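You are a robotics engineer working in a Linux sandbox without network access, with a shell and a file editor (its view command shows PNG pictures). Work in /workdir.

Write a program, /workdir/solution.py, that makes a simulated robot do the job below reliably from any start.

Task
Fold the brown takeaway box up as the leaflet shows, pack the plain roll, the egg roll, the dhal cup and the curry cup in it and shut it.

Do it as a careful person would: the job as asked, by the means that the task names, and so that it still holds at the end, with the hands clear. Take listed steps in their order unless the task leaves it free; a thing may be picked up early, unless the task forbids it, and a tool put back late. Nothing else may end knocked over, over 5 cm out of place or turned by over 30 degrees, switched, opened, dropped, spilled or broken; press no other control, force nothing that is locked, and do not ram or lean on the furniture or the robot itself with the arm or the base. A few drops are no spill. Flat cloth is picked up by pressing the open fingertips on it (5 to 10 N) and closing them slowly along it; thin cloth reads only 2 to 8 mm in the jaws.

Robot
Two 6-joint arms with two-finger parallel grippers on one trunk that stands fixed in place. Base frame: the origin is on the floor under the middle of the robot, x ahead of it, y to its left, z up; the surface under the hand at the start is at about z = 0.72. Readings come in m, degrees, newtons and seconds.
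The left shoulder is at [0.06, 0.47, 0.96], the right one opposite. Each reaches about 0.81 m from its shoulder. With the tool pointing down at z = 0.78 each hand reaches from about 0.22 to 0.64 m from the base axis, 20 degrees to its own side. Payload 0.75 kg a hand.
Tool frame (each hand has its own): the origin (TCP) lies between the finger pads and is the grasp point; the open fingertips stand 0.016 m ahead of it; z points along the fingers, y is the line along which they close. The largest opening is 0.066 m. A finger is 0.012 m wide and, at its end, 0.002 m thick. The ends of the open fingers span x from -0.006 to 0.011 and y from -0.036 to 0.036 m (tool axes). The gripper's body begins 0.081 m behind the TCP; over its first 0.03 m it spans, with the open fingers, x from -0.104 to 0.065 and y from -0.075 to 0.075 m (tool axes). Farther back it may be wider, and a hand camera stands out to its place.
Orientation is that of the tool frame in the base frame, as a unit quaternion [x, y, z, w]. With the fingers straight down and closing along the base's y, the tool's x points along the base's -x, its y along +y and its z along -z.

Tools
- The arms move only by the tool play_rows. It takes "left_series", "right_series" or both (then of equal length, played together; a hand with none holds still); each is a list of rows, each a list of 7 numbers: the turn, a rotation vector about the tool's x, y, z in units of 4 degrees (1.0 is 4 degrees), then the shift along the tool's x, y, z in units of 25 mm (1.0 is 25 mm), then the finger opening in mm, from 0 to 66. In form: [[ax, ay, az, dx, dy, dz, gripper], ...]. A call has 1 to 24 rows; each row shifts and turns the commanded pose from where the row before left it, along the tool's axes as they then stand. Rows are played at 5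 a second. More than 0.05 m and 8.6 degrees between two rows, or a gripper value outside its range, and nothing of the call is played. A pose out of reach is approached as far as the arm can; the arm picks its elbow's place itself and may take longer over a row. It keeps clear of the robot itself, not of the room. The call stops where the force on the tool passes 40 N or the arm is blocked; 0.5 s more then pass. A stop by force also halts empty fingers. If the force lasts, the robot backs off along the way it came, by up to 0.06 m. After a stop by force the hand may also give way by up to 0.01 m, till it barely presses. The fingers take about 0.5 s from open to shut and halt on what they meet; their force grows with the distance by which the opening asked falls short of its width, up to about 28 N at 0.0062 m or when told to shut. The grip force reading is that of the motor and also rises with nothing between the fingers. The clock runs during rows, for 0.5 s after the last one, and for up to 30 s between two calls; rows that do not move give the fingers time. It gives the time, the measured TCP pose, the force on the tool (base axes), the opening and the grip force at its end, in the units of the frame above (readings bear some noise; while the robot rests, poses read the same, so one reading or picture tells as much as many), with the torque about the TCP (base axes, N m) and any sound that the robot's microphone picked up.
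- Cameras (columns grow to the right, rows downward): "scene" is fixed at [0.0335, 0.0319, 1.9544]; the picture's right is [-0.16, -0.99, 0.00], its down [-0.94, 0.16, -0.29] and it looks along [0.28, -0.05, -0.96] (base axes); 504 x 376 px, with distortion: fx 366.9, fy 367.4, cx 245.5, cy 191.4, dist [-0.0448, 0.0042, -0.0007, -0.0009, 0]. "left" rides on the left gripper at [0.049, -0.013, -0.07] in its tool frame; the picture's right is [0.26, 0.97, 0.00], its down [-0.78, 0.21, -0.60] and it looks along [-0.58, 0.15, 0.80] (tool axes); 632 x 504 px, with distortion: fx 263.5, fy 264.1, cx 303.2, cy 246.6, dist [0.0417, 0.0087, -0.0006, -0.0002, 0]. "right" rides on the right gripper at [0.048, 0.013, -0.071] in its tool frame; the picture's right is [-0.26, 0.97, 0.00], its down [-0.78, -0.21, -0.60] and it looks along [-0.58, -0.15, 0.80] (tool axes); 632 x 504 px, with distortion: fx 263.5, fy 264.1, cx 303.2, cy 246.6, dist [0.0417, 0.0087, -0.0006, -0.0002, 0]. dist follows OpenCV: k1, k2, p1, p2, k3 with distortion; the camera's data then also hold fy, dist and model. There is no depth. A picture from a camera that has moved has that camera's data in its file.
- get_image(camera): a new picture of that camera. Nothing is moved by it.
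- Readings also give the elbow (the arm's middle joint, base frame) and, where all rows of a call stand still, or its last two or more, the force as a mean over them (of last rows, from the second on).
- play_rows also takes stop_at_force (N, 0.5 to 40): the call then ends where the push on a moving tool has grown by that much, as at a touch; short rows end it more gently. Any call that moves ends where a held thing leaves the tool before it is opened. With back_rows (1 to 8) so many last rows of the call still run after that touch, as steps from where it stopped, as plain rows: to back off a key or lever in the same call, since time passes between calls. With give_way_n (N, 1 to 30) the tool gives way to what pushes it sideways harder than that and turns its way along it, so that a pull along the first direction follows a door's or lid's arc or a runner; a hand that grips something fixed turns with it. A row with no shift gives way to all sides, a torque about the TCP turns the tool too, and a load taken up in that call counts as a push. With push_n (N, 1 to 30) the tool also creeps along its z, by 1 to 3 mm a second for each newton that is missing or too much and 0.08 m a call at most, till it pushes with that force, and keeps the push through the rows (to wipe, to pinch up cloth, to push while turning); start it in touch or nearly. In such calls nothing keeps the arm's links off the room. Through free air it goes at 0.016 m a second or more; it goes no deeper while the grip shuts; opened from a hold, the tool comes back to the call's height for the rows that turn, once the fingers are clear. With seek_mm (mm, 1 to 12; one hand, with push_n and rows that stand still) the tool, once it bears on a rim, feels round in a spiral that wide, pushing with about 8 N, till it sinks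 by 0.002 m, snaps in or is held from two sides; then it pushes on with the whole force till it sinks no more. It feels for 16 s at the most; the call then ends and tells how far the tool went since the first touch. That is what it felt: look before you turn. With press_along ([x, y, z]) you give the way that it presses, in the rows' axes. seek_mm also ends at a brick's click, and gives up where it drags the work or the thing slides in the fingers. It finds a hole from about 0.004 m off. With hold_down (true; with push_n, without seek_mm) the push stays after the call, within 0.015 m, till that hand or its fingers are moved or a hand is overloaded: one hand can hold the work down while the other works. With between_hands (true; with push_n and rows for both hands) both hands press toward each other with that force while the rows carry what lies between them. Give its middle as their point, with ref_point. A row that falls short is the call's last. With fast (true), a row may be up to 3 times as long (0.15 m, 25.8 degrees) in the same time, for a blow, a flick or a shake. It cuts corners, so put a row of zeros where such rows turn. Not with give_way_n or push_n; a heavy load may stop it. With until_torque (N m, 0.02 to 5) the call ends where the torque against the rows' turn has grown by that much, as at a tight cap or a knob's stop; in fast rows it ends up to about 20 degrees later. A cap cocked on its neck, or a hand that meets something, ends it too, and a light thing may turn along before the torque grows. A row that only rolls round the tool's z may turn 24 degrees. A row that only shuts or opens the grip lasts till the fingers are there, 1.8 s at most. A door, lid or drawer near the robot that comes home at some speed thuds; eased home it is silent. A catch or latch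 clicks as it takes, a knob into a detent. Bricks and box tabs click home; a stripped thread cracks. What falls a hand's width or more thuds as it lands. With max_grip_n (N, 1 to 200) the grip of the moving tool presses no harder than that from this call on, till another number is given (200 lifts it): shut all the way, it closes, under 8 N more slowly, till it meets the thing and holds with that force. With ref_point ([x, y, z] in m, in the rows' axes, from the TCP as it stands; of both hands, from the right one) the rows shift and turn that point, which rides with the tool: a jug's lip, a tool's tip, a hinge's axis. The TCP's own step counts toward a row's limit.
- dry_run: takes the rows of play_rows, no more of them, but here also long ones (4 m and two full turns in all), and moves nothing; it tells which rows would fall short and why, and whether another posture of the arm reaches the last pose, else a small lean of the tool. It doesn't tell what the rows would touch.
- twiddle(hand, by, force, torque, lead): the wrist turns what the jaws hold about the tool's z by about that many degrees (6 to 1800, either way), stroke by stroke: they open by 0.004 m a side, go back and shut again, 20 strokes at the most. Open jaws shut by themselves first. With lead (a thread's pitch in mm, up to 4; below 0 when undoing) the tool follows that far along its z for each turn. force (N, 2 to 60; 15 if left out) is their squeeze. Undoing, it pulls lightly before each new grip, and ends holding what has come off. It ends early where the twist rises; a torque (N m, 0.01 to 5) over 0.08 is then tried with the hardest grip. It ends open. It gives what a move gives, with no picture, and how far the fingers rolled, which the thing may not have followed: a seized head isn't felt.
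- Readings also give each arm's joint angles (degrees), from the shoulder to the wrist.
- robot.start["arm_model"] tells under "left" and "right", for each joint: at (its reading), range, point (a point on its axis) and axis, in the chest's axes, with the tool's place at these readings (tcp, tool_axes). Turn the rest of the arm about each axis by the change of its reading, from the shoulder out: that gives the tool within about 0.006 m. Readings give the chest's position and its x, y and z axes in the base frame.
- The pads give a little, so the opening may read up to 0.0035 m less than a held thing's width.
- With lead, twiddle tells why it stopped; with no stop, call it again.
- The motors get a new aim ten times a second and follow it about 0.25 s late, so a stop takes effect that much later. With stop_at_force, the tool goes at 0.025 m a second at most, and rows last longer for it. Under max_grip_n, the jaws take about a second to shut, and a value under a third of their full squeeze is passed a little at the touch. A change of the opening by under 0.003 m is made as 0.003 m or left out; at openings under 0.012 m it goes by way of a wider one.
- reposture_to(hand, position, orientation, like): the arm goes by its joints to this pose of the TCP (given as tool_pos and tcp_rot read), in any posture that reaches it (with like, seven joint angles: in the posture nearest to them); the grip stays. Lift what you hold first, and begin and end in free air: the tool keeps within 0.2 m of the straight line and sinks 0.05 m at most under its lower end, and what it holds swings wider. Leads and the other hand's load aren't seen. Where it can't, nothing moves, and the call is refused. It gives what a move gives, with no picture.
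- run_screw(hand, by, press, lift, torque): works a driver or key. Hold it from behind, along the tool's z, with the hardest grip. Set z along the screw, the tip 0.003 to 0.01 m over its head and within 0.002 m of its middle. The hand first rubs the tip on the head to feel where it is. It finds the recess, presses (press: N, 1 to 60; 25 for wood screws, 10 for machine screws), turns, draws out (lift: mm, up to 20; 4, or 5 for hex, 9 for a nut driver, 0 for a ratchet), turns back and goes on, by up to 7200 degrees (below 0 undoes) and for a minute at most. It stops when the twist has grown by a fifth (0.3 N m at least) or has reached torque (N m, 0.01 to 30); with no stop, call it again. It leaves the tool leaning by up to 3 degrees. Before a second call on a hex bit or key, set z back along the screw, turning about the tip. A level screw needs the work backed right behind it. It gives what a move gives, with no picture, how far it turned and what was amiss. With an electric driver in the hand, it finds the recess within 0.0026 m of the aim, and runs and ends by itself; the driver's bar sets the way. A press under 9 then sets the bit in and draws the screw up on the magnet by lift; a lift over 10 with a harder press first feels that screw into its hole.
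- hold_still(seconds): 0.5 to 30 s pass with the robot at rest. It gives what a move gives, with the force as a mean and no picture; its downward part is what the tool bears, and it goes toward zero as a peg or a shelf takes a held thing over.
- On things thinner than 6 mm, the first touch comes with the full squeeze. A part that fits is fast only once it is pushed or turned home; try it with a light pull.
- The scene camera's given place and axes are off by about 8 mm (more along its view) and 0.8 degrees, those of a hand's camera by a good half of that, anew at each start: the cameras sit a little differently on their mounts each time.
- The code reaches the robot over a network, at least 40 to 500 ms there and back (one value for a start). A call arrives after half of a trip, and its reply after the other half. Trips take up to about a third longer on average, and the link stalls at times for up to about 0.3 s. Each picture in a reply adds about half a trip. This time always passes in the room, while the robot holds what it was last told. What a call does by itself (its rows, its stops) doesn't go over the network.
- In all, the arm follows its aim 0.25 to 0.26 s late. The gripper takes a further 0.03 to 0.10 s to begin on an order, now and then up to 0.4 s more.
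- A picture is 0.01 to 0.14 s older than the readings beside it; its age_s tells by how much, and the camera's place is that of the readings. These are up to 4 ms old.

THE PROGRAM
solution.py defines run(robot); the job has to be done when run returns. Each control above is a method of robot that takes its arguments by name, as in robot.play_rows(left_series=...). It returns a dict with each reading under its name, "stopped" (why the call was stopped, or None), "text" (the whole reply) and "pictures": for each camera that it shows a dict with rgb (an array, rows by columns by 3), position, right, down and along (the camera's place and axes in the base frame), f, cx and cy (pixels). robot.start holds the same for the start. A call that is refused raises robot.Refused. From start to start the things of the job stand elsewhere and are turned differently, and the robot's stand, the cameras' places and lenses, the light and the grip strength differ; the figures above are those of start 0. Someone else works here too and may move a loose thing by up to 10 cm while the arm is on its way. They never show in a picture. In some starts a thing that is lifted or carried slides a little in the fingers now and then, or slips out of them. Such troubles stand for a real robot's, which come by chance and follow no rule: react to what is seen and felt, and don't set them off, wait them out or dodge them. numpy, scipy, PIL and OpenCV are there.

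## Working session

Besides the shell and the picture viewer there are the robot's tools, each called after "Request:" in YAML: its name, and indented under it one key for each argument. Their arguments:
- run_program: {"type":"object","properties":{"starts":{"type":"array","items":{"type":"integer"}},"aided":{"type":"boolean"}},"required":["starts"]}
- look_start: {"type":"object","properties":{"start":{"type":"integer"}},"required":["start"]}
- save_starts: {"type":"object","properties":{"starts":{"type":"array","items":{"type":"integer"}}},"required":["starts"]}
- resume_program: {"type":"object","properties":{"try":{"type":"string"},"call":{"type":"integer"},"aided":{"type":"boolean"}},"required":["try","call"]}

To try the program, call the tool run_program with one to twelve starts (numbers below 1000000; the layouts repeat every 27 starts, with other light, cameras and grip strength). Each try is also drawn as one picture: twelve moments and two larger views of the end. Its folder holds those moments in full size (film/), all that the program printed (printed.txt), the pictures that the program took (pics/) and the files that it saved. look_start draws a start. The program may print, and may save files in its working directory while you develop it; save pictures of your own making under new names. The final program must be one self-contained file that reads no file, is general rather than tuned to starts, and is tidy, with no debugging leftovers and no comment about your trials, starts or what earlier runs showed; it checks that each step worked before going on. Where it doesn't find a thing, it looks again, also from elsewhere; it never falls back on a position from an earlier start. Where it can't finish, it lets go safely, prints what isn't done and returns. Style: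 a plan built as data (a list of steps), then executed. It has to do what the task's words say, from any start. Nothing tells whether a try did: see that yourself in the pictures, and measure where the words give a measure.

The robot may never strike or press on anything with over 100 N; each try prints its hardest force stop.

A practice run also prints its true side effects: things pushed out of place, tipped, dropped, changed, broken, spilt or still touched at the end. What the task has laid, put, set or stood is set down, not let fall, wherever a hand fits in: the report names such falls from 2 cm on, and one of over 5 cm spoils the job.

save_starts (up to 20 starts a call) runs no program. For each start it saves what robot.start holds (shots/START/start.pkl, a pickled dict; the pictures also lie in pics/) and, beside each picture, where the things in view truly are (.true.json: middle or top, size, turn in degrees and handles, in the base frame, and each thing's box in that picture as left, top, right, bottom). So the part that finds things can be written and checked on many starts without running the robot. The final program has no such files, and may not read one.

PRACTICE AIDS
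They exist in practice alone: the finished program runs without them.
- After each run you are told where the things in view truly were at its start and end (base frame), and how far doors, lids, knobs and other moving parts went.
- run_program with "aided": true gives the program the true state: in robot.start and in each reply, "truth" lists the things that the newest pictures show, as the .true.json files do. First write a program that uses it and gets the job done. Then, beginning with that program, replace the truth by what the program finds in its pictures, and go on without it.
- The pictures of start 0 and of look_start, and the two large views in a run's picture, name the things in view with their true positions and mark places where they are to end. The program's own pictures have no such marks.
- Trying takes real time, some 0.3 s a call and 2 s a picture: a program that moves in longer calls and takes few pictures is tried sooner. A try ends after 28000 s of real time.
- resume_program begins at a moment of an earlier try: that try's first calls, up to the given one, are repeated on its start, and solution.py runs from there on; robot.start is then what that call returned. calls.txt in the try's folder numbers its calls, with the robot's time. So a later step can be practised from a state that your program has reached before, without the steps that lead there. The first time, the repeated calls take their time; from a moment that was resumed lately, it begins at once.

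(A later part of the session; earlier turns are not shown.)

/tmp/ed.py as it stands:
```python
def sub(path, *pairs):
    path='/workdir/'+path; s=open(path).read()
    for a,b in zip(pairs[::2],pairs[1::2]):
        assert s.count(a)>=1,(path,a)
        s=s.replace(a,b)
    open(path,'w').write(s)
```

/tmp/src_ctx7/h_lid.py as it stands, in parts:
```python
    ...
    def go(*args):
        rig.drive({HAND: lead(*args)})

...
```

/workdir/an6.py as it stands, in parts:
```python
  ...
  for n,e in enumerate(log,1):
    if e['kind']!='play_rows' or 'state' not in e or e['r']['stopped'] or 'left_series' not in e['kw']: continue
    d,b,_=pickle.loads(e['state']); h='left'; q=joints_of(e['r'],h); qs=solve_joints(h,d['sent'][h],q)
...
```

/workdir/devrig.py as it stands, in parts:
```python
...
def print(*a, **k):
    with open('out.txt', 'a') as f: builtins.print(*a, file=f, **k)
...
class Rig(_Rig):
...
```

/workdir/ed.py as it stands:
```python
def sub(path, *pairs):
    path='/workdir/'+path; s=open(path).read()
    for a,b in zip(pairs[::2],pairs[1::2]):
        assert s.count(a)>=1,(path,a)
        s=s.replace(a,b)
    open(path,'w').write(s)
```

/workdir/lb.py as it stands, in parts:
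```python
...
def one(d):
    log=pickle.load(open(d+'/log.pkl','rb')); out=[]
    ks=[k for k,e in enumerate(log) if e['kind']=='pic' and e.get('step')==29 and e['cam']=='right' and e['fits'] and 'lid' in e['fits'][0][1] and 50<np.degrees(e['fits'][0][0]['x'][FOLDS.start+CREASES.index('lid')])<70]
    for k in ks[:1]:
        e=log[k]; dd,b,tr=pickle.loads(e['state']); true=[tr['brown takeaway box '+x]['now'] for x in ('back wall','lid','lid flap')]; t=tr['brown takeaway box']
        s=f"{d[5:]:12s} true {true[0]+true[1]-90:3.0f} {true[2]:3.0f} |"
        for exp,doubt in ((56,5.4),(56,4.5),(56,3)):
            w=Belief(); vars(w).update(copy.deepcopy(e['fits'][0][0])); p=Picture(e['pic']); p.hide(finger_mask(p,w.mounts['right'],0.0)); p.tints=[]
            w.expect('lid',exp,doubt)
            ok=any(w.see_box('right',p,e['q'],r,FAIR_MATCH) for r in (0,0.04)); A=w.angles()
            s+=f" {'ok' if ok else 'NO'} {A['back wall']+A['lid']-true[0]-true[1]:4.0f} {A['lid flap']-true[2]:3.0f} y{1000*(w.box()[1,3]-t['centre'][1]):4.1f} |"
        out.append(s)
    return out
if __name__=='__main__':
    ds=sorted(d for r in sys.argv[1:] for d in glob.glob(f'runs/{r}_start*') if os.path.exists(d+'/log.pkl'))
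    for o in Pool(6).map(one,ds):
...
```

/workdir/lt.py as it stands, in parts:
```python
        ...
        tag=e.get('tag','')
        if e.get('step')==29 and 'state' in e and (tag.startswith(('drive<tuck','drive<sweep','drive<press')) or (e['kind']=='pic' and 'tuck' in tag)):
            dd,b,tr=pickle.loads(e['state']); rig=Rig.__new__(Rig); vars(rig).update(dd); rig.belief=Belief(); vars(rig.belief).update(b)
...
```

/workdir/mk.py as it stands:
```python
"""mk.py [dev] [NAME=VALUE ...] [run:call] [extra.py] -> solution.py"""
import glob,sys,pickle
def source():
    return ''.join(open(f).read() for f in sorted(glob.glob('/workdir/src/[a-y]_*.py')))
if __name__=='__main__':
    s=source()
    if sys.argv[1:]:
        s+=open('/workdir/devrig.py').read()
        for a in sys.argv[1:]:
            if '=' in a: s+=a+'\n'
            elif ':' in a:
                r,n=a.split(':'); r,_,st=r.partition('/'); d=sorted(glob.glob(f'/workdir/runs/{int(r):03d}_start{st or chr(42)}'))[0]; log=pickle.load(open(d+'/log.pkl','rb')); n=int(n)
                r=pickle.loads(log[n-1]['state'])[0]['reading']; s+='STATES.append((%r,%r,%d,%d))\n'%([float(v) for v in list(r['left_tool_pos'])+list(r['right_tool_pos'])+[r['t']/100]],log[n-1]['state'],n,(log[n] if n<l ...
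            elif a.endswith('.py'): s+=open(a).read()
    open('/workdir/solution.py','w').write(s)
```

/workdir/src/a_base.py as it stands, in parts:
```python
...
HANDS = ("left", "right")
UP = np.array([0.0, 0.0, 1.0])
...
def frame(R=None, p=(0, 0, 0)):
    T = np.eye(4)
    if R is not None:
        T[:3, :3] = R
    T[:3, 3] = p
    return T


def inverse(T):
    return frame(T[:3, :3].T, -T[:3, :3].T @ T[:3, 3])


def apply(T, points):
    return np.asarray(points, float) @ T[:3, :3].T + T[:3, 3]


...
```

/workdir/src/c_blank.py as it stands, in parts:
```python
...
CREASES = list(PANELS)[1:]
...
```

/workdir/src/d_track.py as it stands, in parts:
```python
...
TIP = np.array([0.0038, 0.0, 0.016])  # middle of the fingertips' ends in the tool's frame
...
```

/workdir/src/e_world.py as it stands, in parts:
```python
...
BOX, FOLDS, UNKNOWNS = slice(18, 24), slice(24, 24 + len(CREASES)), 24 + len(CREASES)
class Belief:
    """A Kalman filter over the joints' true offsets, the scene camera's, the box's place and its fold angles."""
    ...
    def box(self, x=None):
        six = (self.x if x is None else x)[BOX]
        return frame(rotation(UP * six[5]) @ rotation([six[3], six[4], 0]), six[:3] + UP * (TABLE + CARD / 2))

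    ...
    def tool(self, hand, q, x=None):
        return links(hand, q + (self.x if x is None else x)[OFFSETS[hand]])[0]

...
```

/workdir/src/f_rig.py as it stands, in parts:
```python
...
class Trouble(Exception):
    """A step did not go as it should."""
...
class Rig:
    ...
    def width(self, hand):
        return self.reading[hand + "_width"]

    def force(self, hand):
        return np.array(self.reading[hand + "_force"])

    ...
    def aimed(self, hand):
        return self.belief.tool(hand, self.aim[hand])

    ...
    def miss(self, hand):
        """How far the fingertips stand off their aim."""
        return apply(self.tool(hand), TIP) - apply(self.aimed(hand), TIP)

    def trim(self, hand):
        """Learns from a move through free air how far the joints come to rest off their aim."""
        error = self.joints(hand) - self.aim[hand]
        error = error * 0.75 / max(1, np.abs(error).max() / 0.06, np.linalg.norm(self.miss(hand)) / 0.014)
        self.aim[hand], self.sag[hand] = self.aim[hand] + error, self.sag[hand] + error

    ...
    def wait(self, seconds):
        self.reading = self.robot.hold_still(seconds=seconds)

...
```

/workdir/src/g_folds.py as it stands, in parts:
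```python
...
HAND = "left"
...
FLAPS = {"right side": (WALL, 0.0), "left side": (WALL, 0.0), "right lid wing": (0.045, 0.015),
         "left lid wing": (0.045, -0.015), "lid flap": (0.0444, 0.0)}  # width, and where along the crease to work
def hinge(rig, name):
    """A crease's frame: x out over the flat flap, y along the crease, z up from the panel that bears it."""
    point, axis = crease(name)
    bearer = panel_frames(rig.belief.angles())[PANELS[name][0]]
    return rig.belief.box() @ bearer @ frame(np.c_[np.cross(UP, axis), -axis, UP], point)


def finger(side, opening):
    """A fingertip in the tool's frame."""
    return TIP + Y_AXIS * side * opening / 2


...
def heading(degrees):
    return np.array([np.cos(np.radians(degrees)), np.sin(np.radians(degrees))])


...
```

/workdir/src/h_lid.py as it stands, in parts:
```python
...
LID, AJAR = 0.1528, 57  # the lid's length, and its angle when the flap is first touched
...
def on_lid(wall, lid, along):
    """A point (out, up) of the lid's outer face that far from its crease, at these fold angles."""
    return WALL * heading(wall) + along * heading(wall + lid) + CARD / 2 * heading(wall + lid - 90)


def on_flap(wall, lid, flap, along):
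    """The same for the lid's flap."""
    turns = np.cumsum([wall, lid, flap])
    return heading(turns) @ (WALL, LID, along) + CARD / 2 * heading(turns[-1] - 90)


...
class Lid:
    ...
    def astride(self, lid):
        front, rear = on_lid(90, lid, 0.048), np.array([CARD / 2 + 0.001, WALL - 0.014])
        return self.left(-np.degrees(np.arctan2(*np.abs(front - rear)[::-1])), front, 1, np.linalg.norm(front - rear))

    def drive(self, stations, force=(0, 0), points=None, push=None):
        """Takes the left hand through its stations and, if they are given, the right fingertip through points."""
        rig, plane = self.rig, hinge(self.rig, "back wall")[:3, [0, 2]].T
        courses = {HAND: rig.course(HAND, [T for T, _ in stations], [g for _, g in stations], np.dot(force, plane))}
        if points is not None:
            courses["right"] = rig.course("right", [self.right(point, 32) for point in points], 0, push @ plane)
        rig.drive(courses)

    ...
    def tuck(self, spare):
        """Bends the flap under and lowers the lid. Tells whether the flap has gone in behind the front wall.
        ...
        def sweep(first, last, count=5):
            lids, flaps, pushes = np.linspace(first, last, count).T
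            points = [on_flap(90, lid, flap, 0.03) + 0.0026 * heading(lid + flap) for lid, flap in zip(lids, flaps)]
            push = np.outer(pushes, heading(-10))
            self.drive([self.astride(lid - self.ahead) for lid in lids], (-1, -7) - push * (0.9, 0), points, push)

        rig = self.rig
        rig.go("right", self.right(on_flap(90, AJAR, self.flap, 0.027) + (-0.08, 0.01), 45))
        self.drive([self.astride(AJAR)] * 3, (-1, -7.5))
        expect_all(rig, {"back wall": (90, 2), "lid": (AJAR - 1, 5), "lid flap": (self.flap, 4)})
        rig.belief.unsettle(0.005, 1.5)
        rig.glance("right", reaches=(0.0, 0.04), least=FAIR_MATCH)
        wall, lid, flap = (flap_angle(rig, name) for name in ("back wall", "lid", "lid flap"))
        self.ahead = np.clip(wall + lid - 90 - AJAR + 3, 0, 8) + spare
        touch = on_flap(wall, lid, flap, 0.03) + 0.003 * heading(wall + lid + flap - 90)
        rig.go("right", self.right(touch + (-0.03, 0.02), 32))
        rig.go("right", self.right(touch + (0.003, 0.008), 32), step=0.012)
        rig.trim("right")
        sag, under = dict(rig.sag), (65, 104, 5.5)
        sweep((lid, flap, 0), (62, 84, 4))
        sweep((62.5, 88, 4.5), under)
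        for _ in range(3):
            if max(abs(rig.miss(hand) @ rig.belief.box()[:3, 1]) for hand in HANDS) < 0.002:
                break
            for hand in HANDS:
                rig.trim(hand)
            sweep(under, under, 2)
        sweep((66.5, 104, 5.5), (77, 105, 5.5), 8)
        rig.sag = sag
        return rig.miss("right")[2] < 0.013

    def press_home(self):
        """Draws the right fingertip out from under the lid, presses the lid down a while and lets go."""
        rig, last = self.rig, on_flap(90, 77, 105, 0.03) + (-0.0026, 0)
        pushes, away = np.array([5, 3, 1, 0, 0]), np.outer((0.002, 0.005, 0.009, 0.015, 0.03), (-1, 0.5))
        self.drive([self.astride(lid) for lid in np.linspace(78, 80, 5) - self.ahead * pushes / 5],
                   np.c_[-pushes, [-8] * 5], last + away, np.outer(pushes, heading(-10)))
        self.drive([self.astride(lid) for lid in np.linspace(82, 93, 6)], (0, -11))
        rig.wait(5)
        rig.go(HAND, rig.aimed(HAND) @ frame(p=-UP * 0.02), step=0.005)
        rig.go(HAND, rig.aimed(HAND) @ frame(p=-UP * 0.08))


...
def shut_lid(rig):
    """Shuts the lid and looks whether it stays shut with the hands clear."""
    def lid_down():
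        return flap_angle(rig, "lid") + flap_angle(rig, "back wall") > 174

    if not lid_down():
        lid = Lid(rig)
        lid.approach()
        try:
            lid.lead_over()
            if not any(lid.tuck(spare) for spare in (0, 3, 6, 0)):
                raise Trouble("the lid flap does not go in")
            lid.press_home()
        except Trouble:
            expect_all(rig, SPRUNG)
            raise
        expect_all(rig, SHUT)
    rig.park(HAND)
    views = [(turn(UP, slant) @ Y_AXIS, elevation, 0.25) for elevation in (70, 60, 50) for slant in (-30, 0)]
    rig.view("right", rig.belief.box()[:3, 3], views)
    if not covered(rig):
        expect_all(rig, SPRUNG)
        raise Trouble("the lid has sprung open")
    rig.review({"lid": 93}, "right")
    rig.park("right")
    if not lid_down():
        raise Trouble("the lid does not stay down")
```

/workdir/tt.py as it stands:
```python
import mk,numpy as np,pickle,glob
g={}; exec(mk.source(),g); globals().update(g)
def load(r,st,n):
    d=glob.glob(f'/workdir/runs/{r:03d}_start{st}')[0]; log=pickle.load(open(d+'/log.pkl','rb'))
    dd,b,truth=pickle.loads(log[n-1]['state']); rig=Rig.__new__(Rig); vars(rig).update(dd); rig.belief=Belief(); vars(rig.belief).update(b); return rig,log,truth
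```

```bash
cd /workdir && cat > lc.py <<'EOF'
import sys,copy,os
from tt import *
def rigof(e):
    dd,b,tr=pickle.loads(e['state']); rig=Rig.__new__(Rig); vars(rig).update(dd); rig.belief=Belief(); vars(rig.belief).update(b); return rig,tr
for d in sorted(d for r in sys.argv[1:] for d in glob.glob(f'runs/{r}_start*') if os.path.exists(d+'/log.pkl')):
    log=pickle.load(open(d+'/log.pkl','rb'))
    ks=[k for k,e in enumerate(log) if e['kind']=='pic' and e.get('step')==29 and e['cam']=='right' and e['fits'] and 'lid' in e['fits'][0][1] and 50<np.degrees(e['fits'][0][0]['x'][FOLDS.start+CREASES.index('lid')])<70]
    for k in ks[:1]:
        rig,tr=rigof(log[k]); a=[tr['brown takeaway box '+x]['now'] for x in ('back wall','lid','lid flap')]; y0=tr['brown takeaway box']['centre'][1]
        G=inverse(hinge(rig,'back wall'))@rig.tool('left'); tips=sorted([apply(G,finger(s,rig.width('left')))[[0,2]] for s in (1,-1)],key=lambda p:p[0])
        n=heading(a[0]+a[1]-90); front=(tips[0]-on_lid(a[0],a[1],0.048))@n
        sw=[e for e in log[k:k+12] if e.get('tag','').startswith(('drive<sweep','tuck<lead_lid','tuck<insist')) and 'left_series' in e['kw'] and 'right_series' in e['kw']]
        s=''
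        for e in (sw[1],sw[-1]):
            r2,t2=rigof(e); b=[t2['brown takeaway box '+x]['now'] for x in ('back wall','lid','lid flap')]
            s+=f" | drift {1000*(t2['brown takeaway box']['centre'][1]-y0):3.0f} tip {on_flap(*b,0.0444)[0]*1000+81.5:4.0f} lid {b[0]+b[1]-90:3.0f} LF {b[2]:3.0f} ry {apply(inverse(r2.belief.box())@r2.tool('right'),TIP)[1]*1000:3.0f}"
        print(f"{d[5:]:12s} lid {a[0]+a[1]-90:3.0f} front off {front*1000:4.1f} rear y {tips[1][0]*1000:4.1f} miss {1000*rig.miss('left')[1]:3.0f},{1000*rig.miss('left')[2]:3.0f}",s, len(sw))
EOF
python3 lc.py 079 081 090
```

```text
079_start29  lid  62 front off -0.6 rear y  3.0 miss   2, -1  | drift   3 tip  -75 lid  70 LF  89 ry -65 | drift   4 tip  -72 lid  78 LF  96 ry -71 3
079_start32  lid  60 front off -1.6 rear y  2.2 miss   2, -1  | drift   0 tip  -69 lid  66 LF  96 ry -66 | drift   0 tip  -64 lid  76 LF 105 ry -70 3
079_start34  lid  63 front off -0.5 rear y  3.6 miss   3, -2  | drift   3 tip  -78 lid  69 LF  85 ry -67 | drift   4 tip  -71 lid  80 LF  96 ry -69 4
079_start37  lid  56 front off -2.1 rear y -0.1 miss  -2,  4  | drift  -4 tip  -60 lid  62 LF 106 ry -65 | drift  -3 tip  -61 lid  74 LF 108 ry -70 6
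079_start40  lid  61 front off  0.7 rear y  2.7 miss   2,  1  | drift  -1 tip  -64 lid  65 LF 105 ry -65 | drift  -2 tip  -59 lid  72 LF 116 ry -67 3
079_start42  lid  62 front off -0.7 rear y  0.6 miss  -1, -0  | drift  -1 tip  -66 lid  65 LF 102 ry -66 | drift  -1 tip  -61 lid  73 LF 114 ry -68 3
079_start44  lid  62 front off -0.2 rear y  3.4 miss   2, -2  | drift   0 tip  -70 lid  68 LF  95 ry -68 | drift   0 tip  -62 lid  78 LF 108 ry -70 3
079_start45  lid  58 front off -0.9 rear y  2.0 miss  -1,  2  | drift  -2 tip  -65 lid  65 LF 101 ry -67 | drift  -2 tip  -61 lid  72 LF 115 ry -69 3
079_start47  lid  59 front off  0.9 rear y  6.3 miss   1,  1  | drift  -1 tip  -69 lid  67 LF  97 ry -68 | drift  -1 tip  -62 lid  77 LF 108 ry -70 3
079_start49  lid  60 front off -0.0 rear y  3.1 miss  -1,  1  | drift  -1 tip  -71 lid  67 LF  94 ry -65 | drift  -1 tip  -67 lid  77 LF 102 ry -70 3
079_start50  lid  59 front off -0.2 rear y  2.0 miss  -4,  2  | drift  -2 tip  -60 lid  63 LF 113 ry -65 | drift  -1 tip  -65 lid  78 LF 103 ry -73 5
081_start51  lid  65 front off  0.4 rear y  2.3 miss   1, -3  | drift   1 tip  -79 lid  70 LF  84 ry -67 | drift   6 tip  -86 lid  75 LF  76 ry -65 5
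081_start55  lid  60 front off -1.8 rear y  0.4 miss  -1,  0  | drift  -1 tip  -63 lid  65 LF 104 ry -65 | drift  -1 tip  -59 lid  73 LF 117 ry -67 3
081_start56  lid  56 front off -1.5 rear y  6.6 miss   0,  1  | drift  -1 tip  -66 lid  66 LF 100 ry -68 | drift  -1 tip  -60 lid  76 LF 111 ry -70 3
081_start64  lid  60 front off -0.9 rear y  1.3 miss  -0,  1  | drift  -2 tip  -64 lid  64 LF 104 ry -67 | drift  -2 tip  -60 lid  74 LF 116 ry -69 3
081_start66  lid  63 front off  0.6 rear y  2.3 miss  -1, -1  | drift   0 tip  -74 lid  68 LF  91 ry -67 | drift  -2 tip  -61 lid  77 LF 113 ry -70 4
081_start67  lid  61 front off  0.2 rear y  2.1 miss   1,  1  | drift  -1 tip  -66 lid  66 LF 100 ry -67 | drift  -1 tip  -62 lid  77 LF 109 ry -70 3
081_start68  lid  59 front off -1.8 rear y  2.5 miss   1, -0  | drift   1 tip  -68 lid  66 LF  98 ry -66 | drift   1 tip  -62 lid  75 LF 107 ry -68 3
081_start69  lid  66 front off -0.1 rear y  3.9 miss   2, -5  | drift   1 tip  -84 lid  72 LF  78 ry -67 | drift   6 tip  -85 lid  75 LF  77 ry -65 6
090_start51  lid  60 front off  1.0 rear y  4.3 miss   2, -2  | drift  -4 tip  -69 lid  54 LF  91 ry -66 | drift  -5 tip  -71 lid  65 LF  99 ry -69 3
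090_start55  lid  57 front off -1.0 rear y -0.2 miss  -1,  1  | drift  -1 tip  -62 lid  65 LF 105 ry -66 | drift  -2 tip  -59 lid  72 LF 116 ry -68 3
090_start59  lid  57 front off -0.0 rear y  4.8 miss   3, -1  | drift  -2 tip  -64 lid  65 LF 101 ry -65 | drift  -2 tip  -60 lid  73 LF 115 ry -67 3
090_start61  lid  56 front off  0.7 rear y  3.9 miss  -1,  1  | drift  -2 tip  -68 lid  66 LF  98 ry -68 | drift  -2 tip  -63 lid  76 LF 108 ry -70 3
090_start63  lid  57 front off -1.5 rear y -0.3 miss  -1,  1  | drift  -2 tip  -62 lid  65 LF 105 ry -66 | drift  -2 tip  -63 lid  73 LF 106 ry -71 6
090_start65  lid  55 front off -0.5 rear y  1.8 miss   0,  2  | drift  -2 tip  -64 lid  64 LF 101 ry -66 | drift  -2 tip  -62 lid  72 LF 113 ry -69 3
090_start69  lid  55 front off -0.1 rear y  1.7 miss  -1,  2  | drift  -2 tip  -64 lid  65 LF 104 ry -67 | drift  -3 tip  -60 lid  74 LF 116 ry -68 3
090_start70  lid  54 front off -0.3 rear y  1.8 miss  -1,  3  | drift  -1 tip  -67 lid  66 LF  99 ry -65 | drift  -1 tip  -61 lid  74 LF 113 ry -68 3
090_start71  lid  57 front off -0.6 rear y  1.4 miss  -1,  0  | drift  -1 tip  -59 lid  62 LF 113 ry -64 | drift  -1 tip  -63 lid  74 LF 110 ry -71 5
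090_start72  lid  49 front off -3.8 rear y  6.5 miss   2,  1  | drift   0 tip  -69 lid  66 LF  95 ry -66 | drift   6 tip  -74 lid  73 LF  92 ry -70 6
090_start73  lid  55 front off -1.2 rear y  1.4 miss  -4,  1  | drift  -1 tip  -65 lid  66 LF 103 ry -67 | drift  -1 tip  -63 lid  75 LF 108 ry -70 5
090_start74  lid  54 front off  0.3 rear y  0.9 miss  -1,  4  | drift  -3 tip  -64 lid  65 LF 104 ry -67 | drift  -3 tip  -60 lid  74 LF 111 ry -68 6
```

```bash
cd /workdir && grep -n "^HANDS" src/*.py; cat > a_.py <<'EOF'
from ed import sub
sub("src/h_lid.py",
"""            lids, flaps, pushes = np.linspace(first, last, count).T
""",
"""            lids, flaps, pushes, spares = np.linspace(first, last, count).T
""",
"""            self.drive([self.astride(lid - self.ahead) for lid in lids], (-1, -7) - push * (0.9, 0), points, push)
""",
"""            stations = [self.astride(lid) for lid in lids - self.ahead - spares]
            self.drive(stations, (-1, -7) - push * (0.9, 0), points, push)
""",
""""lid": (AJAR - 1, 5), "lid flap\"""", """"lid": (AJAR - 1, 4), "lid flap\"""",
"""0, 8) + spare
""", """0, 8)
""",
"""        sag, under = dict(rig.sag), (65, 104, 5.5)
        sweep((lid, flap, 0), (62, 84, 4))
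        sweep((62.5, 88, 4.5), under)
        for _ in range(3):
            if max(abs(rig.miss(hand) @ rig.belief.box()[:3, 1]) for hand in HANDS) < 0.002:
                break
            for hand in HANDS:
                rig.trim(hand)
            sweep(under, under, 2)
        sweep((66.5, 104, 5.5), (77, 105, 5.5), 8)
""",
"""        sag, under, inward = dict(rig.sag), (65, 104 + spare, 5.5, spare), rig.belief.box()[:3, 1]
        sweep((lid, flap, 0, spare), (62, 84, 4, spare))
        sweep((62.5, 88, 4.5, spare), under)
        for hand, way in [(HAND, inward), ("right", -inward)] * 2:
            if rig.miss(hand) @ way > 0.002:  # the hands have given way to each other
                rig.trim(hand)
                sweep(under, under, 2)
        sweep((66.5, *under[1:]), (77, 105 + spare, 5.5, 0), 8)
""",
"""        \"\"\"Draws the right fingertip out from under the lid, presses the lid down a while and lets go.\"\"\"
""",
"""        \"\"\"Draws the right fingertip out from under the lid and presses the lid down. Tells whether it went down.\"\"\"
""",
"""        rig.wait(5)
        rig.go(HAND, rig.aimed(HAND) @ frame(p=-UP * 0.02), step=0.005)
""",
"""        return rig.miss(HAND)[2] < 0.009

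    def release(self):
        rig = self.rig
        rig.wait(5)
        rig.go(HAND, rig.aimed(HAND) @ frame(p=-UP * 0.02), step=0.005)
""",
"""            if not any(lid.tuck(spare) for spare in (0, 3, 6, 0)):
                raise Trouble("the lid flap does not go in")
            lid.press_home()
""",
"""            if not any(lid.tuck(spare) and lid.press_home() for spare in (0, 3, 6, 0)):
                raise Trouble("the lid flap does not go in")
            lid.release()
""")
EOF
python3 a_.py && grep -h "drive<press_home" runs/090_start*/out.txt | grep -v " r " | cut -c1-90; sed -n '28,200p' runs/090_start55/out.txt | cut -c1-150
```

```text
src/a_base.py:17:HANDS = ("left", "right")
#648 drive<press_home l 6,59,49 e6,1,4 F-2,1,14 w53.3/2 | box=425,158,0 lid=92 LF=-32 CC=4
#687 drive<press_home l 3,57,51 e3,-1,5 F-5,2,19 w53.5/2 | BW=87 LBE=90 LLW=95 lid=83 LF=-
#760 drive<press_home l -1,55,47 e-1,-3,1 F-5,2,8 w52.8/1 | lid=95 LF=85
#672 drive<press_home l -4,60,47 e-4,1,1 F-6,2,11 w52.9/2 | lid=95 LF=85
#636 drive<press_home l -2,59,47 e-2,1,1 F-3,2,10 w53.2/2 | lid=95 LF=85
#638 drive<press_home l -2,57,46 e-2,-1,0 F-4,2,8 w52.8/1 | box=415,162,-2 lid=95 LF=85 CC
#633 drive<press_home l -5,58,47 e-5,-1,1 F-3,0,6 w52.5/1 | lid=95 LF=85
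#647 drive<press_home l 1,57,47 e1,-2,1 F-3,2,8 w52.8/1 | lid=95 LF=85
#719 drive<press_home l 0,57,48 e0,-2,2 F-5,1,7 w52.8/2 | lid=95 LF=85
#657 drive<press_home l 1,57,47 e1,-2,2 F-7,4,13 w52.3/1 | lid=94 LF=86
#647 drive<press_home l 5,57,62 e5,-1,16 F-12,11,33 w52.6/0 | box=419,164,1 BW=90 lid=73 L
#686 drive<press_home l -4,59,47 e-4,0,1 F-8,5,20 w52.6/0 | BW=90 lid=92 LF=88 CC=418,200,
#645 drive<press_home l 1,56,47 e1,-3,1 F-4,2,7 w52.8/1 | lid=95 LF=85
#644 drive<press_home l 0,56,48 e0,-3,2 F-3,1,10 w52.5/2 | lid=95 LF=85
#27 FOOD curry cup m0.48 at 336,207,0 err 51,334,-0
#28 travel<park r -514,-642,256 e0,1,0 F4,-4,2 w66.0/0 |
#29 travel<seek_food l -63,-150,204 e-1,0,0 F-3,13,-2 w66.0/0 |
#30 FOOD curry cup m0.33 at 290,-116,0 err 5,11,-0
#31 travel<seek_food l -137,-61,166 e0,-1,0 F1,-9,-1 w66.0/0 |
#32 FOOD curry cup m0.59 at 605,-213,0 err 320,-86,-0
#33 travel<seek_food l -2,39,153 e0,0,0 F1,-3,0 w66.0/0 |
#34 FOOD curry cup m0.60 at 309,89,0 err 24,216,-0
#35 travel<seek_food l 48,-152,148 e-1,0,0 F1,2,2 w66.0/0 |
#36 FOOD curry cup m0.59 at 464,-55,0 err 179,72,-0
#37 travel<seek_food l 68,7,241 e1,1,0 F4,-6,1 w66.0/0 |
#38 FOOD curry cup m0.61 at 474,149,0 err 189,276,-0
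#39 travel<park l 138,309,261 e0,-1,0 F6,-2,2 w66.0/0 |
#40 travel<seek_food r -230,-248,144 e1,1,-1 F2,1,2 w66.0/0 |
#41 FOOD curry cup m0.14 at 288,-121,0 err 3,6,-0
#42 travel<park r -516,-646,254 e-1,0,-1 F3,-3,2 w66.0/0 |
== 1 fold a side up (after #42, 100s)
#43 travel<fold_flap l 117,-2,76 e-1,-1,0 F1,0,2 w66.0/0 |
#44 LOOK l m0.79 at 390,243,34 err 0,5,0.1
#45 touch_down<land l 124,1,9 e0,0,0 F-4,4,3 w66.0/0 |
#46 touch_down<land l 125,0,0 e1,0,0 F-4,6,18 w66.0/0 |
#47 work<stroke l 120,-1,1 e0,-1,1 F5,-2,21 w57.2/8 |
#48 work<stroke l 120,0,0 e-1,0,0 F6,-3,20 w57.2/7 |
#49 work<stroke l 108,0,7 e-12,0,-2 F6,-3,19 w40.8/0 | box=386,232,35
#50 work<stroke l 121,0,1 e-4,0,0 F-6,4,22 w66.0/0 |
#51 leave<stroke l 123,0,61 e0,0,-1 F0,0,-3 w66.0/0 |
#52 LOOK l m0.79 BAD at 385,238,36 err -1,6,0.8 RS=0(0)
#53 travel<fold_flap l -9,59,235 e1,0,0 F3,-5,0 w66.0/0 |
#54 LOOK l m0.97 at 384,241,36 err -2,9,1.1 RS=-1(0)
#54 LOOK l m0.79 at 383,239,36 err -3,7,1.0
#55 travel<fold_flap l 123,6,76 e0,0,0 F-1,0,2 w66.0/0 |
#56 LOOK l m0.82 at 384,239,36 err -2,7,0.9
#57 touch_down<land l 122,3,10 e0,0,0 F-3,4,3 w66.0/0 |
#58 touch_down<land l 124,3,2 e1,-1,0 F-1,1,17 w66.0/0 |
#59 work<stroke l 120,3,1 e0,0,0 F4,-2,20 w59.2/8 |
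#60 work<stroke l 120,3,2 e0,0,0 F9,-5,20 w59.2/7 |
#61 work<stroke l 104,5,8 e-15,1,-4 F6,-4,19 w40.0/0 | box=377,225,37
#62 work<stroke l 118,3,3 e-5,-1,0 F-6,5,24 w66.0/2 |
#63 leave<stroke l 120,2,62 e-2,-1,-1 F0,0,-4 w65.6/0 |
#64 LOOK l m0.81 BAD at 376,231,37 err -1,6,0.2 RS=-1(0)
#65 travel<fold_flap l -8,58,235 e0,0,0 F2,-6,0 w65.6/0 |
#66 LOOK l m0.93 at 373,233,37 err -4,8,0.2 RS=-1(0)
#66 LOOK l m0.79 at 375,232,37 err -2,7,0.1
#67 travel<fold_flap l 120,-3,75 e0,1,-1 F1,0,2 w65.6/0 |
#68 LOOK l m0.75 at 375,231,37 err -2,6,0.1
#69 touch_down<land l 123,-3,10 e0,0,0 F-2,3,3 w65.6/0 |
#70 touch_down<land l 124,-3,1 e0,0,0 F-3,5,18 w65.6/1 |
#71 work<stroke l 120,-3,1 e0,1,0 F5,-5,17 w59.2/7 |
#72 work<stroke l 118,-1,2 e-2,3,0 F8,-8,17 w58.0/7 | box=373,225,37
#73 work<stroke l 106,2,8 e-13,5,-3 F4,-2,23 w38.8/0 | box=367,221,38
#74 work<stroke l 118,-1,2 e-6,3,-1 F-5,6,22 w66.0/0 | box=369,221,38
#75 leave<stroke l 121,-4,63 e-1,0,0 F0,2,-4 w66.0/0 |
#76 LOOK l m0.78 BAD at 368,227,38 err -1,7,-0.1 RS=-0(0)
#77 travel<fold_flap l -6,59,234 e0,0,0 F1,-3,0 w66.0/0 |
#78 LOOK l m0.93 at 366,227,38 err -3,7,0.1 RS=-1(0)
#78 LOOK l m0.77 at 366,227,38 err -3,7,0.1
#79 travel<fold_flap l 123,9,76 e0,1,-1 F-1,3,2 w66.0/0 |
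#80 LOOK l m0.82 at 367,227,38 err -2,7,0.1
#81 touch_down<land l 125,-1,11 e0,-1,0 F-3,6,3 w66.0/0 |
#82 touch_down<land l 123,0,2 e0,-1,0 F-1,1,18 w66.0/0 |
#83 work<stroke l 120,1,2 e0,-1,1 F3,1,21 w60.4/8 |
#84 work<stroke l 120,1,2 e0,-1,0 F7,-1,19 w60.0/8 |
#85 work<stroke l 103,2,9 e-15,-1,-3 F6,-1,18 w42.0/0 | box=361,211,39
#86 work<stroke l 118,-1,3 e-5,-3,0 F-4,4,21 w66.0/0 |
#87 leave<stroke l 118,0,63 e-2,-2,0 F-1,-1,-4 w66.0/0 |
#88 LOOK l m0.83 BAD at 361,217,39 err -1,6,0.4 RS=-1(0)
#89 travel<fold_flap l -3,60,235 e0,0,1 F2,-6,1 w66.0/0 |
#90 LOOK l m0.93 at 358,219,39 err -4,8,0.3 RS=-1(0)
#90 LOOK l m0.83 at 360,218,39 err -2,7,0.2
#91 travel<fold_flap l 123,4,74 e0,1,-1 F-1,1,2 w66.0/0 |
#92 LOOK l m0.81 at 360,218,39 err -2,7,0.2
#93 touch_down<land l 122,-2,8 e0,-1,0 F-3,5,3 w66.0/0 |
#94 touch_down<land l 123,-1,0 e0,-1,0 F0,-1,18 w66.0/0 |
#95 work<stroke l 119,-1,0 e0,-1,0 F3,-3,20 w60.0/7 |
#96 work<stroke l 119,-1,0 e-1,-1,-1 F8,-8,17 w60.0/7 |
#97 work<stroke l 103,3,6 e-15,3,-4 F6,-5,16 w38.4/0 | box=355,206,40
#98 work<stroke l 117,1,1 e-6,1,0 F-3,4,21 w66.0/0 |
#99 leave<stroke l 119,0,63 e-2,0,1 F-1,0,-3 w66.0/0 |
#100 LOOK l m0.77 BAD at 353,214,41 err -2,8,-0.3 RS=-1(0)
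#101 travel<fold_flap l -1,58,235 e0,0,0 F2,-6,0 w66.0/0 |
#102 LOOK l m0.92 at 352,214,41 err -3,8,-0.3 RS=-0(0)
#102 LOOK l m0.77 at 352,215,41 err -3,9,-0.2
#103 travel<fold_flap l 121,7,76 e0,0,0 F0,-1,2 w66.0/0 |
#104 LOOK l m0.82 at 353,214,41 err -2,8,-0.3
#105 touch_down<land l 124,3,10 e0,0,0 F-3,6,3 w66.0/0 |
#106 touch_down<land l 124,2,2 e0,-2,1 F-1,3,16 w66.0/0 |
#107 work<stroke l 120,2,1 e0,-2,0 F5,-3,26 w59.6/7 |
#108 work<stroke l 120,2,1 e0,-1,0 F7,-5,19 w59.6/8 |
#109 work<stroke l 107,4,8 e-12,0,-3 F5,-5,17 w42.0/0 | box=350,200,42
#110 work<stroke l 120,2,3 e-3,-2,0 F-4,4,24 w66.0/0 |
#111 leave<stroke l 119,4,62 e-3,0,0 F0,1,-4 w66.0/0 |
#112 LOOK l m0.85 at 349,208,42 err -1,7,0.2 RS=-1(0)
#113 travel<fold_flap l 121,-3,78 e0,0,0 F1,-1,2 w66.0/0 |
#114 LOOK l m0.77 at 349,208,42 err -1,7,0.1
#115 touch_down<land l 124,-4,10 e0,0,0 F-2,5,3 w66.0/0 |
#116 touch_down<land l 124,-5,2 e0,-1,0 F-2,-1,13 w66.0/0 |
#117 work<stroke l 120,-4,1 e0,-1,0 F6,-7,24 w58.4/8 |
#118 work<stroke l 120,-4,1 e-1,0,0 F9,-9,18 w58.4/7 |
#119 work<stroke l 112,0,10 e-7,4,-1 F7,-3,19 w54.0/12 | box=343,197,43 RS=19
#120 work<stroke l 120,-1,2 e-4,3,0 F-3,6,27 w66.0/0 | RS=4
#121 leave<stroke l 119,-4,62 e-3,0,0 F1,0,-3 w66.0/0 |
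#122 LOOK l m0.80 BAD at 341,205,43 err -2,8,0.5 RS=3(4)
#123 travel<fold_flap l 4,59,235 e0,0,1 F2,-6,-1 w66.0/0 |
#124 LOOK l m0.92 at 341,204,44 err -2,7,0.6 RS=4(4)
#124 LOOK l m0.81 at 340,205,44 err -3,8,0.7
#125 travel<fold_flap l 123,-3,76 e0,0,0 F0,-2,2 w66.0/0 |
#126 LOOK l m0.76 at 341,205,44 err -2,8,0.6
#127 touch_down<land l 123,-3,10 e0,0,0 F-2,4,3 w66.0/0 |
#128 touch_down<land l 124,-4,2 e0,-1,0 F-1,3,18 w66.0/0 |
#129 work<stroke l 120,-4,1 e0,-1,0 F5,-3,23 w58.8/7 |
#130 work<stroke l 120,-4,2 e0,-1,0 F6,-7,16 w58.8/8 |
#131 work<stroke l 103,-2,24 e-4,2,-2 F5,7,26 w49.6/13 | box=336,191,45 RS=59
#132 work<stroke l 119,-1,16 e-2,3,0 F-2,6,12 w65.2/0 | RS=27
#133 leave<stroke l 124,-3,63 e2,0,1 F-2,1,-4 w66.0/0 |
#134 LOOK l m0.98 at 333,201,44 err -2,9,0.5 RS=26(27)
#135 touch_down<land l 120,-3,11 e0,0,0 F0,1,2 w62.0/0 |
#136 touch_down<land l 121,-4,2 e0,0,0 F-2,6,21 w62.4/1 |
#137 work<stroke l 115,-4,1 e-2,-1,0 F2,1,25 w50.4/7 |
#138 work<stroke l 115,-4,2 e-3,0,0 F4,-4,19 w50.4/8 |
#139 work<stroke l 101,-4,15 e-9,0,-5 F2,4,20 w32.0/0 | box=332,187,46 RS=92
#140 work<stroke l 121,-3,13 e-3,1,1 F-3,3,11 w65.6/0 | RS=48
#141 leave<stroke l 126,-3,62 e2,1,0 F-2,1,-4 w66.0/0 |
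#142 LOOK l m1.00 at 328,198,46 err -4,11,0.1 RS=49(48)
#143 touch_down<land l 116,-8,13 e0,-1,0 F0,0,2 w48.4/0 |
#144 touch_down<land l 114,-4,3 e-1,1,0 F-1,4,21 w48.8/0 |
#145 work<draw l 97,-4,5 e4,1,1 F0,6,19 w4.4/1 | box=334,189,46 RS=113
#146 draw<fold_flap |
#147 work<draw l 107,-3,3 e-1,2,0 F-1,6,11 w34.0/1 | box=330,186,46 RS=65
#148 leave<draw l 111,-3,98 e3,2,0 F0,0,-4 w34.0/0 |
#149 fold_flap<fold_first_side l 112,-3,98 e3,2,0 F0,0,-4 w66.0/0 |
#150 LOOK l m0.81 BAD at 326,196,46 err -4,10,0.0 RS=65(65)
#151 travel<fold_flap l 16,61,233 e1,1,0 F0,2,-4 w66.0/0 |
#152 LOOK l m0.93 at 330,194,46 err 0,8,0.3 RS=65(65)
#152 LOOK l m0.89 at 330,194,46 err 0,8,0.2
#153 travel<fold_flap l 120,-6,75 e0,0,-1 F0,0,4 w66.0/0 |
#154 LOOK l m0.95 at 330,193,46 err 0,7,0.1
#155 touch_down<land l 92,-6,11 e0,0,0 F0,1,1 w66.0/0 |
#156 touch_down<land l 92,-6,4 e0,-1,1 F1,3,20 w65.6/0 |
#157 work<draw l 74,-5,14 e0,0,0 F0,1,3 w23.2/2 | RS=132 >> stopped in row 16 (left hand): the held thing left the tool; the commanded pose is now the
#158 work<draw l 75,-5,12 e8,0,1 F6,-2,23 w21.2/0 | RS=135
#159 draw<fold_flap |
#160 work<draw l 86,-3,3 e0,2,1 F-1,7,13 w54.4/0 | box=323,183,46 RS=78
#161 leave<draw l 87,-2,95 e1,4,-2 F-1,0,-4 w54.4/0 |
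#162 fold_flap<fold_first_side l 85,-1,96 e-1,4,-1 F-1,0,-4 w66.0/0 |
#163 LOOK l m0.88 at 324,189,46 err 0,6,-0.1 RS=76(78)
#164 touch_down<land l 79,-2,9 e-1,1,-1 F0,1,2 w66.0/0 |
#165 touch_down<land l 82,-6,3 e-1,-1,1 F0,2,17 w65.6/0 | box=325,182,46
#166 work<draw l 65,-6,12 e5,-1,2 F2,5,27 w24.0/2 | box=326,184,46 RBE=-23 RFE=-23 RS=145
#167 draw<fold_flap | RBE=-28 RFE=-28
#168 work<draw l 81,-2,3 e1,3,1 F0,7,17 w57.6/0 | box=320,183,46 RBE=-11 RFE=-11 RS=86
#169 leave<draw l 84,-2,98 e4,3,1 F-1,0,-4 w57.6/0 |
#170 LOOK l m0.94 at 322,191,46 err 2,8,-0.4 RS=87(86) RFE=-12(-11) RBE=0(-11)?
#171 travel<fold_flap l 20,61,236 e1,1,1 F0,1,-3 w66.0/0 |
#172 LOOK l m0.94 at 321,190,46 err 1,7,0.2 RBE=0(-11)?
#172 LOOK l m0.93 at 321,190,46 err 1,7,0.1 RBE=0(-11)?
fold a side up: the right side does not stay up
#173 let_go<recover l 20,61,237 e1,1,2 F-1,2,-3 w66.0/0 |
#174 let_go<recover r -554,-537,254 e-3,2,0 F1,0,0 w66.0/0 |
#175 travel<park l 286,268,256 e0,1,-1 F5,-3,1 w66.0/0 |
#176 LOOK s m0.92 at 319,188,46 err -1,5,0.1 RBE=0(-11)?
== 1 fold a side up (after #176, 553s)
== 2 set the blank square (after #176, 553s)
#177 travel<bring_box l 90,-3,80 e-2,-1,0 F0,-1,2 w40.0/0 |
#178 LOOK l m0.99 at 320,188,46 err 0,5,-0.0 RBE=0(-11)?
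#179 bring_box l 99,-2,32 e0,-1,0 F1,-1,2 w36.0/0 |
#180 bring_box l 97,-2,33 e0,-2,1 F2,-6,0 w2.0/25 | RS=90
#181 bring_box l 96,1,32 e-2,1,-1 F-8,2,2 w2.0/25 | box=415,237,0
#182 bring_box l 98,2,86 e0,2,-2 F0,-1,-4 w66.0/0 | RS=87
#183 LOOK l m0.95 at 414,241,1 err -1,4,0.8 RBE=0(-11)?
== 3 fold the right side up (after #183, 575s)
== 4 fold the left side up (after #183, 575s)
#184 travel<fold_flap l -66,-18,115 e0,-2,1 F4,-4,-2 w66.0/0 |
#185 travel<fold_flap l -122,0,78 e0,0,0 F0,0,3 w66.0/0 |
```

```bash
cd /workdir && cat > st.py <<'EOF'
import sys,copy,os
from tt import *
def rigof(e):
    dd,b,tr=pickle.loads(e['state']); rig=Rig.__new__(Rig); vars(rig).update(dd); rig.belief=Belief(); vars(rig.belief).update(b); return rig,tr
for d in sorted(d for r in sys.argv[1:] for d in glob.glob(f'runs/{r}_start*') if os.path.exists(d+'/log.pkl')):
    log=pickle.load(open(d+'/log.pkl','rb')); out={}
    for k,e in enumerate(log):
        if e.get('tag')=='work<stroke' and log[k-1].get('tag','').startswith('touch_down') and k+3<len(log):
            rig,tr=rigof(e); tip=apply(rig.tool('left'),TIP); name=min(FLAPS,key=lambda n:np.linalg.norm(hinge(rig,n)[:3,3]-tip))
            a0=tr.get('brown takeaway box '+name,{}).get('now',np.nan)
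            if not a0<13: continue
            j=k+2
            while j+1<len(log) and log[j+1].get('tag')=='work<stroke' and log[j+1]['kw'].get('max_grip_n')!=8: j+=1
            r2,t2=rigof(log[j]); a1=t2['brown takeaway box '+name]['now']; r1,_=rigof(log[k+1])
            G=hinge(rig,name)[:3,:3].T@rig.tool('left')[:3,:3]; pitch=np.degrees(np.arcsin(G[1,2])); side=int(np.sign(G[0,1]))
            out.setdefault(''.join(w[0] for w in name.split()).upper(),[]).append(f"{'ok' if a1>a0+6 else 'XX'}(p{pitch:.0f}s{side:+d} w{1000*rig.width('left'):.0f} F{r1.force('left')[2]:.0f} g{log[k+2]['kw'].get('max_grip_n'):.0f} {a1:.0f})")
    print(d[5:], ' | '.join(n+' '+' '.join(v) for n,v in out.items() if any('XX' in x for x in v) or len(v)>2), '; fine:', ' '.join(n+':'+v[0][3:-1].split()[0] for n,v in out.items() if not any('XX' in x for x in v)))
EOF
python3 st.py 079 081 090
```

```text
079_start27 RLW XX(p19s+1 w50 F26 g15 3) ok(p19s+1 w51 F26 g15 60) ; fine: RS:p10s+1 LS:p-0s+1 LLW:p10s+1 LF:p0s+1
079_start29 LF XX(p-0s+1 w51 F21 g13 1) ok(p-0s+1 w49 F25 g13 57) ; fine: RS:p19s+1 LS:p0s+1 RLW:p19s+1 LLW:p10s+1
079_start32  ; fine: LS:p19s+1 RS:p9s+1 RLW:p19s+1 LLW:p0s+1 LF:p-0s+1
079_start34 RLW XX(p19s+1 w51 F22 g15 2) ok(p18s+1 w52 F26 g15 57) ; fine: RS:p-0s+1 LS:p-0s+1 LLW:p10s+1 LF:p-0s+1
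079_start37 RLW XX(p19s+1 w52 F27 g15 0) ok(p19s+1 w52 F24 g15 14) ; fine: LS:p20s+1 RS:p-0s+1 LLW:p11s+1 LF:p-0s+1
079_start40  ; fine: LS:p20s+1 RS:p0s+1 RLW:p19s+1 LLW:p0s+1 LF:p-0s+1
079_start42 RS XX(p0s+1 w56 F21 g14 0) ok(p-0s+1 w59 F21 g15 10) ok(p-0s+1 w56 F21 g15 29) ok(p-0s+1 w56 F23 g15 69) ; fine: LS:p-0s+1 RLW:p18s+1 LLW:p11s+1 LF:p-0s+1
079_start44 RLW XX(p18s+1 w51 F25 g15 0) XX(p18s+1 w53 F26 g15 0) XX(p19s+1 w51 F23 g15 1) ok(p19s+1 w51 F24 g15 22) ok(p19s+1 w51 F20 g15 62) ; fine: RS:p-0s+1 LS:p0s+1 LLW:p0s+1 LF:p-0s+1
079_start45 RLW XX(p18s+1 w50 F26 g15 3) XX(p18s+1 w52 F24 g15 3) XX(p18s+1 w51 F26 g16 3) ok(p18s+1 w52 F25 g15 16) ; fine: LS:p-0s+1 RS:p9s+1 LLW:p0s+1 LF:p-0s+1
079_start47 RLW XX(p18s+1 w51 F25 g15 1) XX(p19s+1 w54 F23 g15 1) XX(p19s+1 w51 F23 g16 1) XX(p18s+1 w52 F26 g15 1) XX(p18s+1 w51 F27 g15 1) XX(p9s+1 w52 F26 g16 5) ok(p9s+1 w50 F25 g16 26) ok(p9s+1 w50 F27 g15 66) ; fine: RS:p-0s+1 LS:p-0s+1 LLW:p0s+1 LF:p-0s+1
079_start49  ; fine: RS:p0s+1 LS:p-0s+1 RLW:p19s+1 LLW:p-10s+1 LF:p-0s+1
079_start50 RS XX(p10s+1 w44 F21 g15 -0) ok(p9s+1 w49 F24 g15 21) ; fine: LS:p20s+1 RLW:p19s+1 LLW:p10s+1 LF:p-0s+1
081_start51 LS XX(p0s+1 w60 F24 g13 2) ok(p-0s+1 w62 F26 g14 57) | LLW XX(p0s+1 w53 F23 g13 2) ok(p-0s+1 w54 F27 g13 70) ; fine: RS:p9s+1 RLW:p-19s-1 LF:p-0s+1
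081_start55 LF XX(p-0s+1 w50 F22 g13 0) XX(p-0s+1 w52 F24 g13 5) ok(p-1s+1 w50 F21 g13 25) ok(p-1s+1 w49 F25 g13 65) ; fine: RS:p0s+1 LS:p0s+1 RLW:p19s+1 LLW:p0s+1
081_start56  ; fine: RS:p19s+1 LS:p-0s+1 RLW:p19s+1 LLW:p10s+1 LF:p-0s+1
081_start59  ; fine: 
081_start61  ; fine: RS:p0s+1 LS:p-0s+1 RLW:p19s+1 LLW:p0s+1
081_start63  ; fine: LS:p10s+1 RS:p9s+1 RLW:p19s+1 LLW:p0s+1 LF:p-0s+1
081_start64 LS ok(p20s+1 w60 F25 g13 22) ok(p20s+1 w62 F28 g13 12) ok(p20s+1 w58 F22 g13 73) ; fine: LS:p20s+1 RS:p-0s+1 RLW:p18s+1 LLW:p0s+1 LF:p-0s+1
081_start65 RLW XX(p18s+1 w51 F26 g15 3) ok(p19s+1 w52 F26 g15 60) ; fine: LS:p20s+1 RS:p9s+1 LLW:p0s+1 LF:p-0s+1
081_start66 RLW XX(p18s+1 w52 F26 g15 0) XX(p18s+1 w52 F28 g15 0) XX(p18s+1 w53 F25 g15 0) XX(p9s+1 w51 F27 g15 0) ok(p9s+1 w50 F27 g15 21) ok(p9s+1 w46 F26 g15 64) ; fine: RS:p-0s+1 LS:p-0s+1 LLW:p-0s+1 LF:p-0s+1
081_start67  ; fine: LS:p20s+1 RS:p0s+1 RLW:p19s+1 LLW:p0s+1 LF:p-0s+1
081_start68 RS ok(p19s+1 w58 F24 g15 20) ok(p19s+1 w59 F26 g16 12) ok(p19s+1 w56 F27 g15 32) ok(p19s+1 w56 F26 g15 70) ; fine: RS:p19s+1 LS:p0s+1 RLW:p19s+1 LLW:p-10s+1 LF:p-0s+1
081_start69  ; fine: RS:p0s+1 LS:p-0s+1 RLW:p19s+1 LLW:p10s+1 LF:p-0s+1
090_start51  ; fine: LS:p-0s+1 RS:p9s+1 RLW:p-18s-1 LLW:p-0s+1 LF:p-0s+1
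090_start55 RS XX(p0s+1 w57 F20 g14 0) XX(p10s+1 w59 F20 g14 0) XX(p-10s+1 w59 F17 g15 0) XX(p19s+1 w60 F19 g14 0) XX(p-0s+1 w60 F17 g14 0) XX(p10s+1 w60 F19 g13 0) ok(p-10s+1 w58 F18 g13 19) ok(p-10s+1 w59 F16 g13 59) | LS XX(p0s+1 w61 F23 g13 0) ok(p-10s+1 w60 F22 g13 22) ok(p-10s+1 w58 F24 g14 63) ; fine: RLW:p18s+1 LLW:p0s+1 LF:p-0s+1
090_start59 LS XX(p20s+1 w63 F28 g13 0) ok(p19s+1 w59 F26 g13 22) ok(p19s+1 w58 F25 g13 65) ; fine: RS:p9s+1 RLW:p19s+1 LLW:p0s+1 LF:p-0s+1
090_start61  ; fine: RS:p0s+1 LS:p0s+1 RLW:p18s+1 LLW:p10s+1 LF:p-0s+1
090_start63  ; fine: LS:p10s+1 RS:p9s+1 RLW:p18s+1 LLW:p0s+1 LF:p-0s+1
090_start65  ; fine: LS:p19s+1 RS:p9s+1 RLW:p18s+1 LLW:p0s+1 LF:p-1s+1
090_start69  ; fine: RS:p0s+1 LS:p-0s+1 RLW:p18s+1 LLW:p10s+1 LF:p0s+1
090_start70  ; fine: LS:p20s-1 RS:p-0s+1 RLW:p9s+1 LLW:p0s+1 LF:p-0s+1
090_start71  ; fine: RS:p-0s+1 LS:p-0s+1 RLW:p18s+1 LLW:p0s+1 LF:p-1s+1
090_start72 LF XX(p-1s+1 w51 F21 g14 0) ok(p9s+1 w51 F21 g13 20) ok(p9s+1 w48 F24 g13 59) ; fine: LS:p-0s+1 RS:p9s+1 RLW:p18s+1 LLW:p0s+1
090_start73  ; fine: LS:p-0s+1 RS:p10s+1 RLW:p-19s-1 LLW:p10s+1 LF:p-0s+1
090_start74  ; fine: RS:p-0s+1 LS:p-0s+1 RLW:p18s+1 LLW:p0s+1 LF:p-0s+1
```

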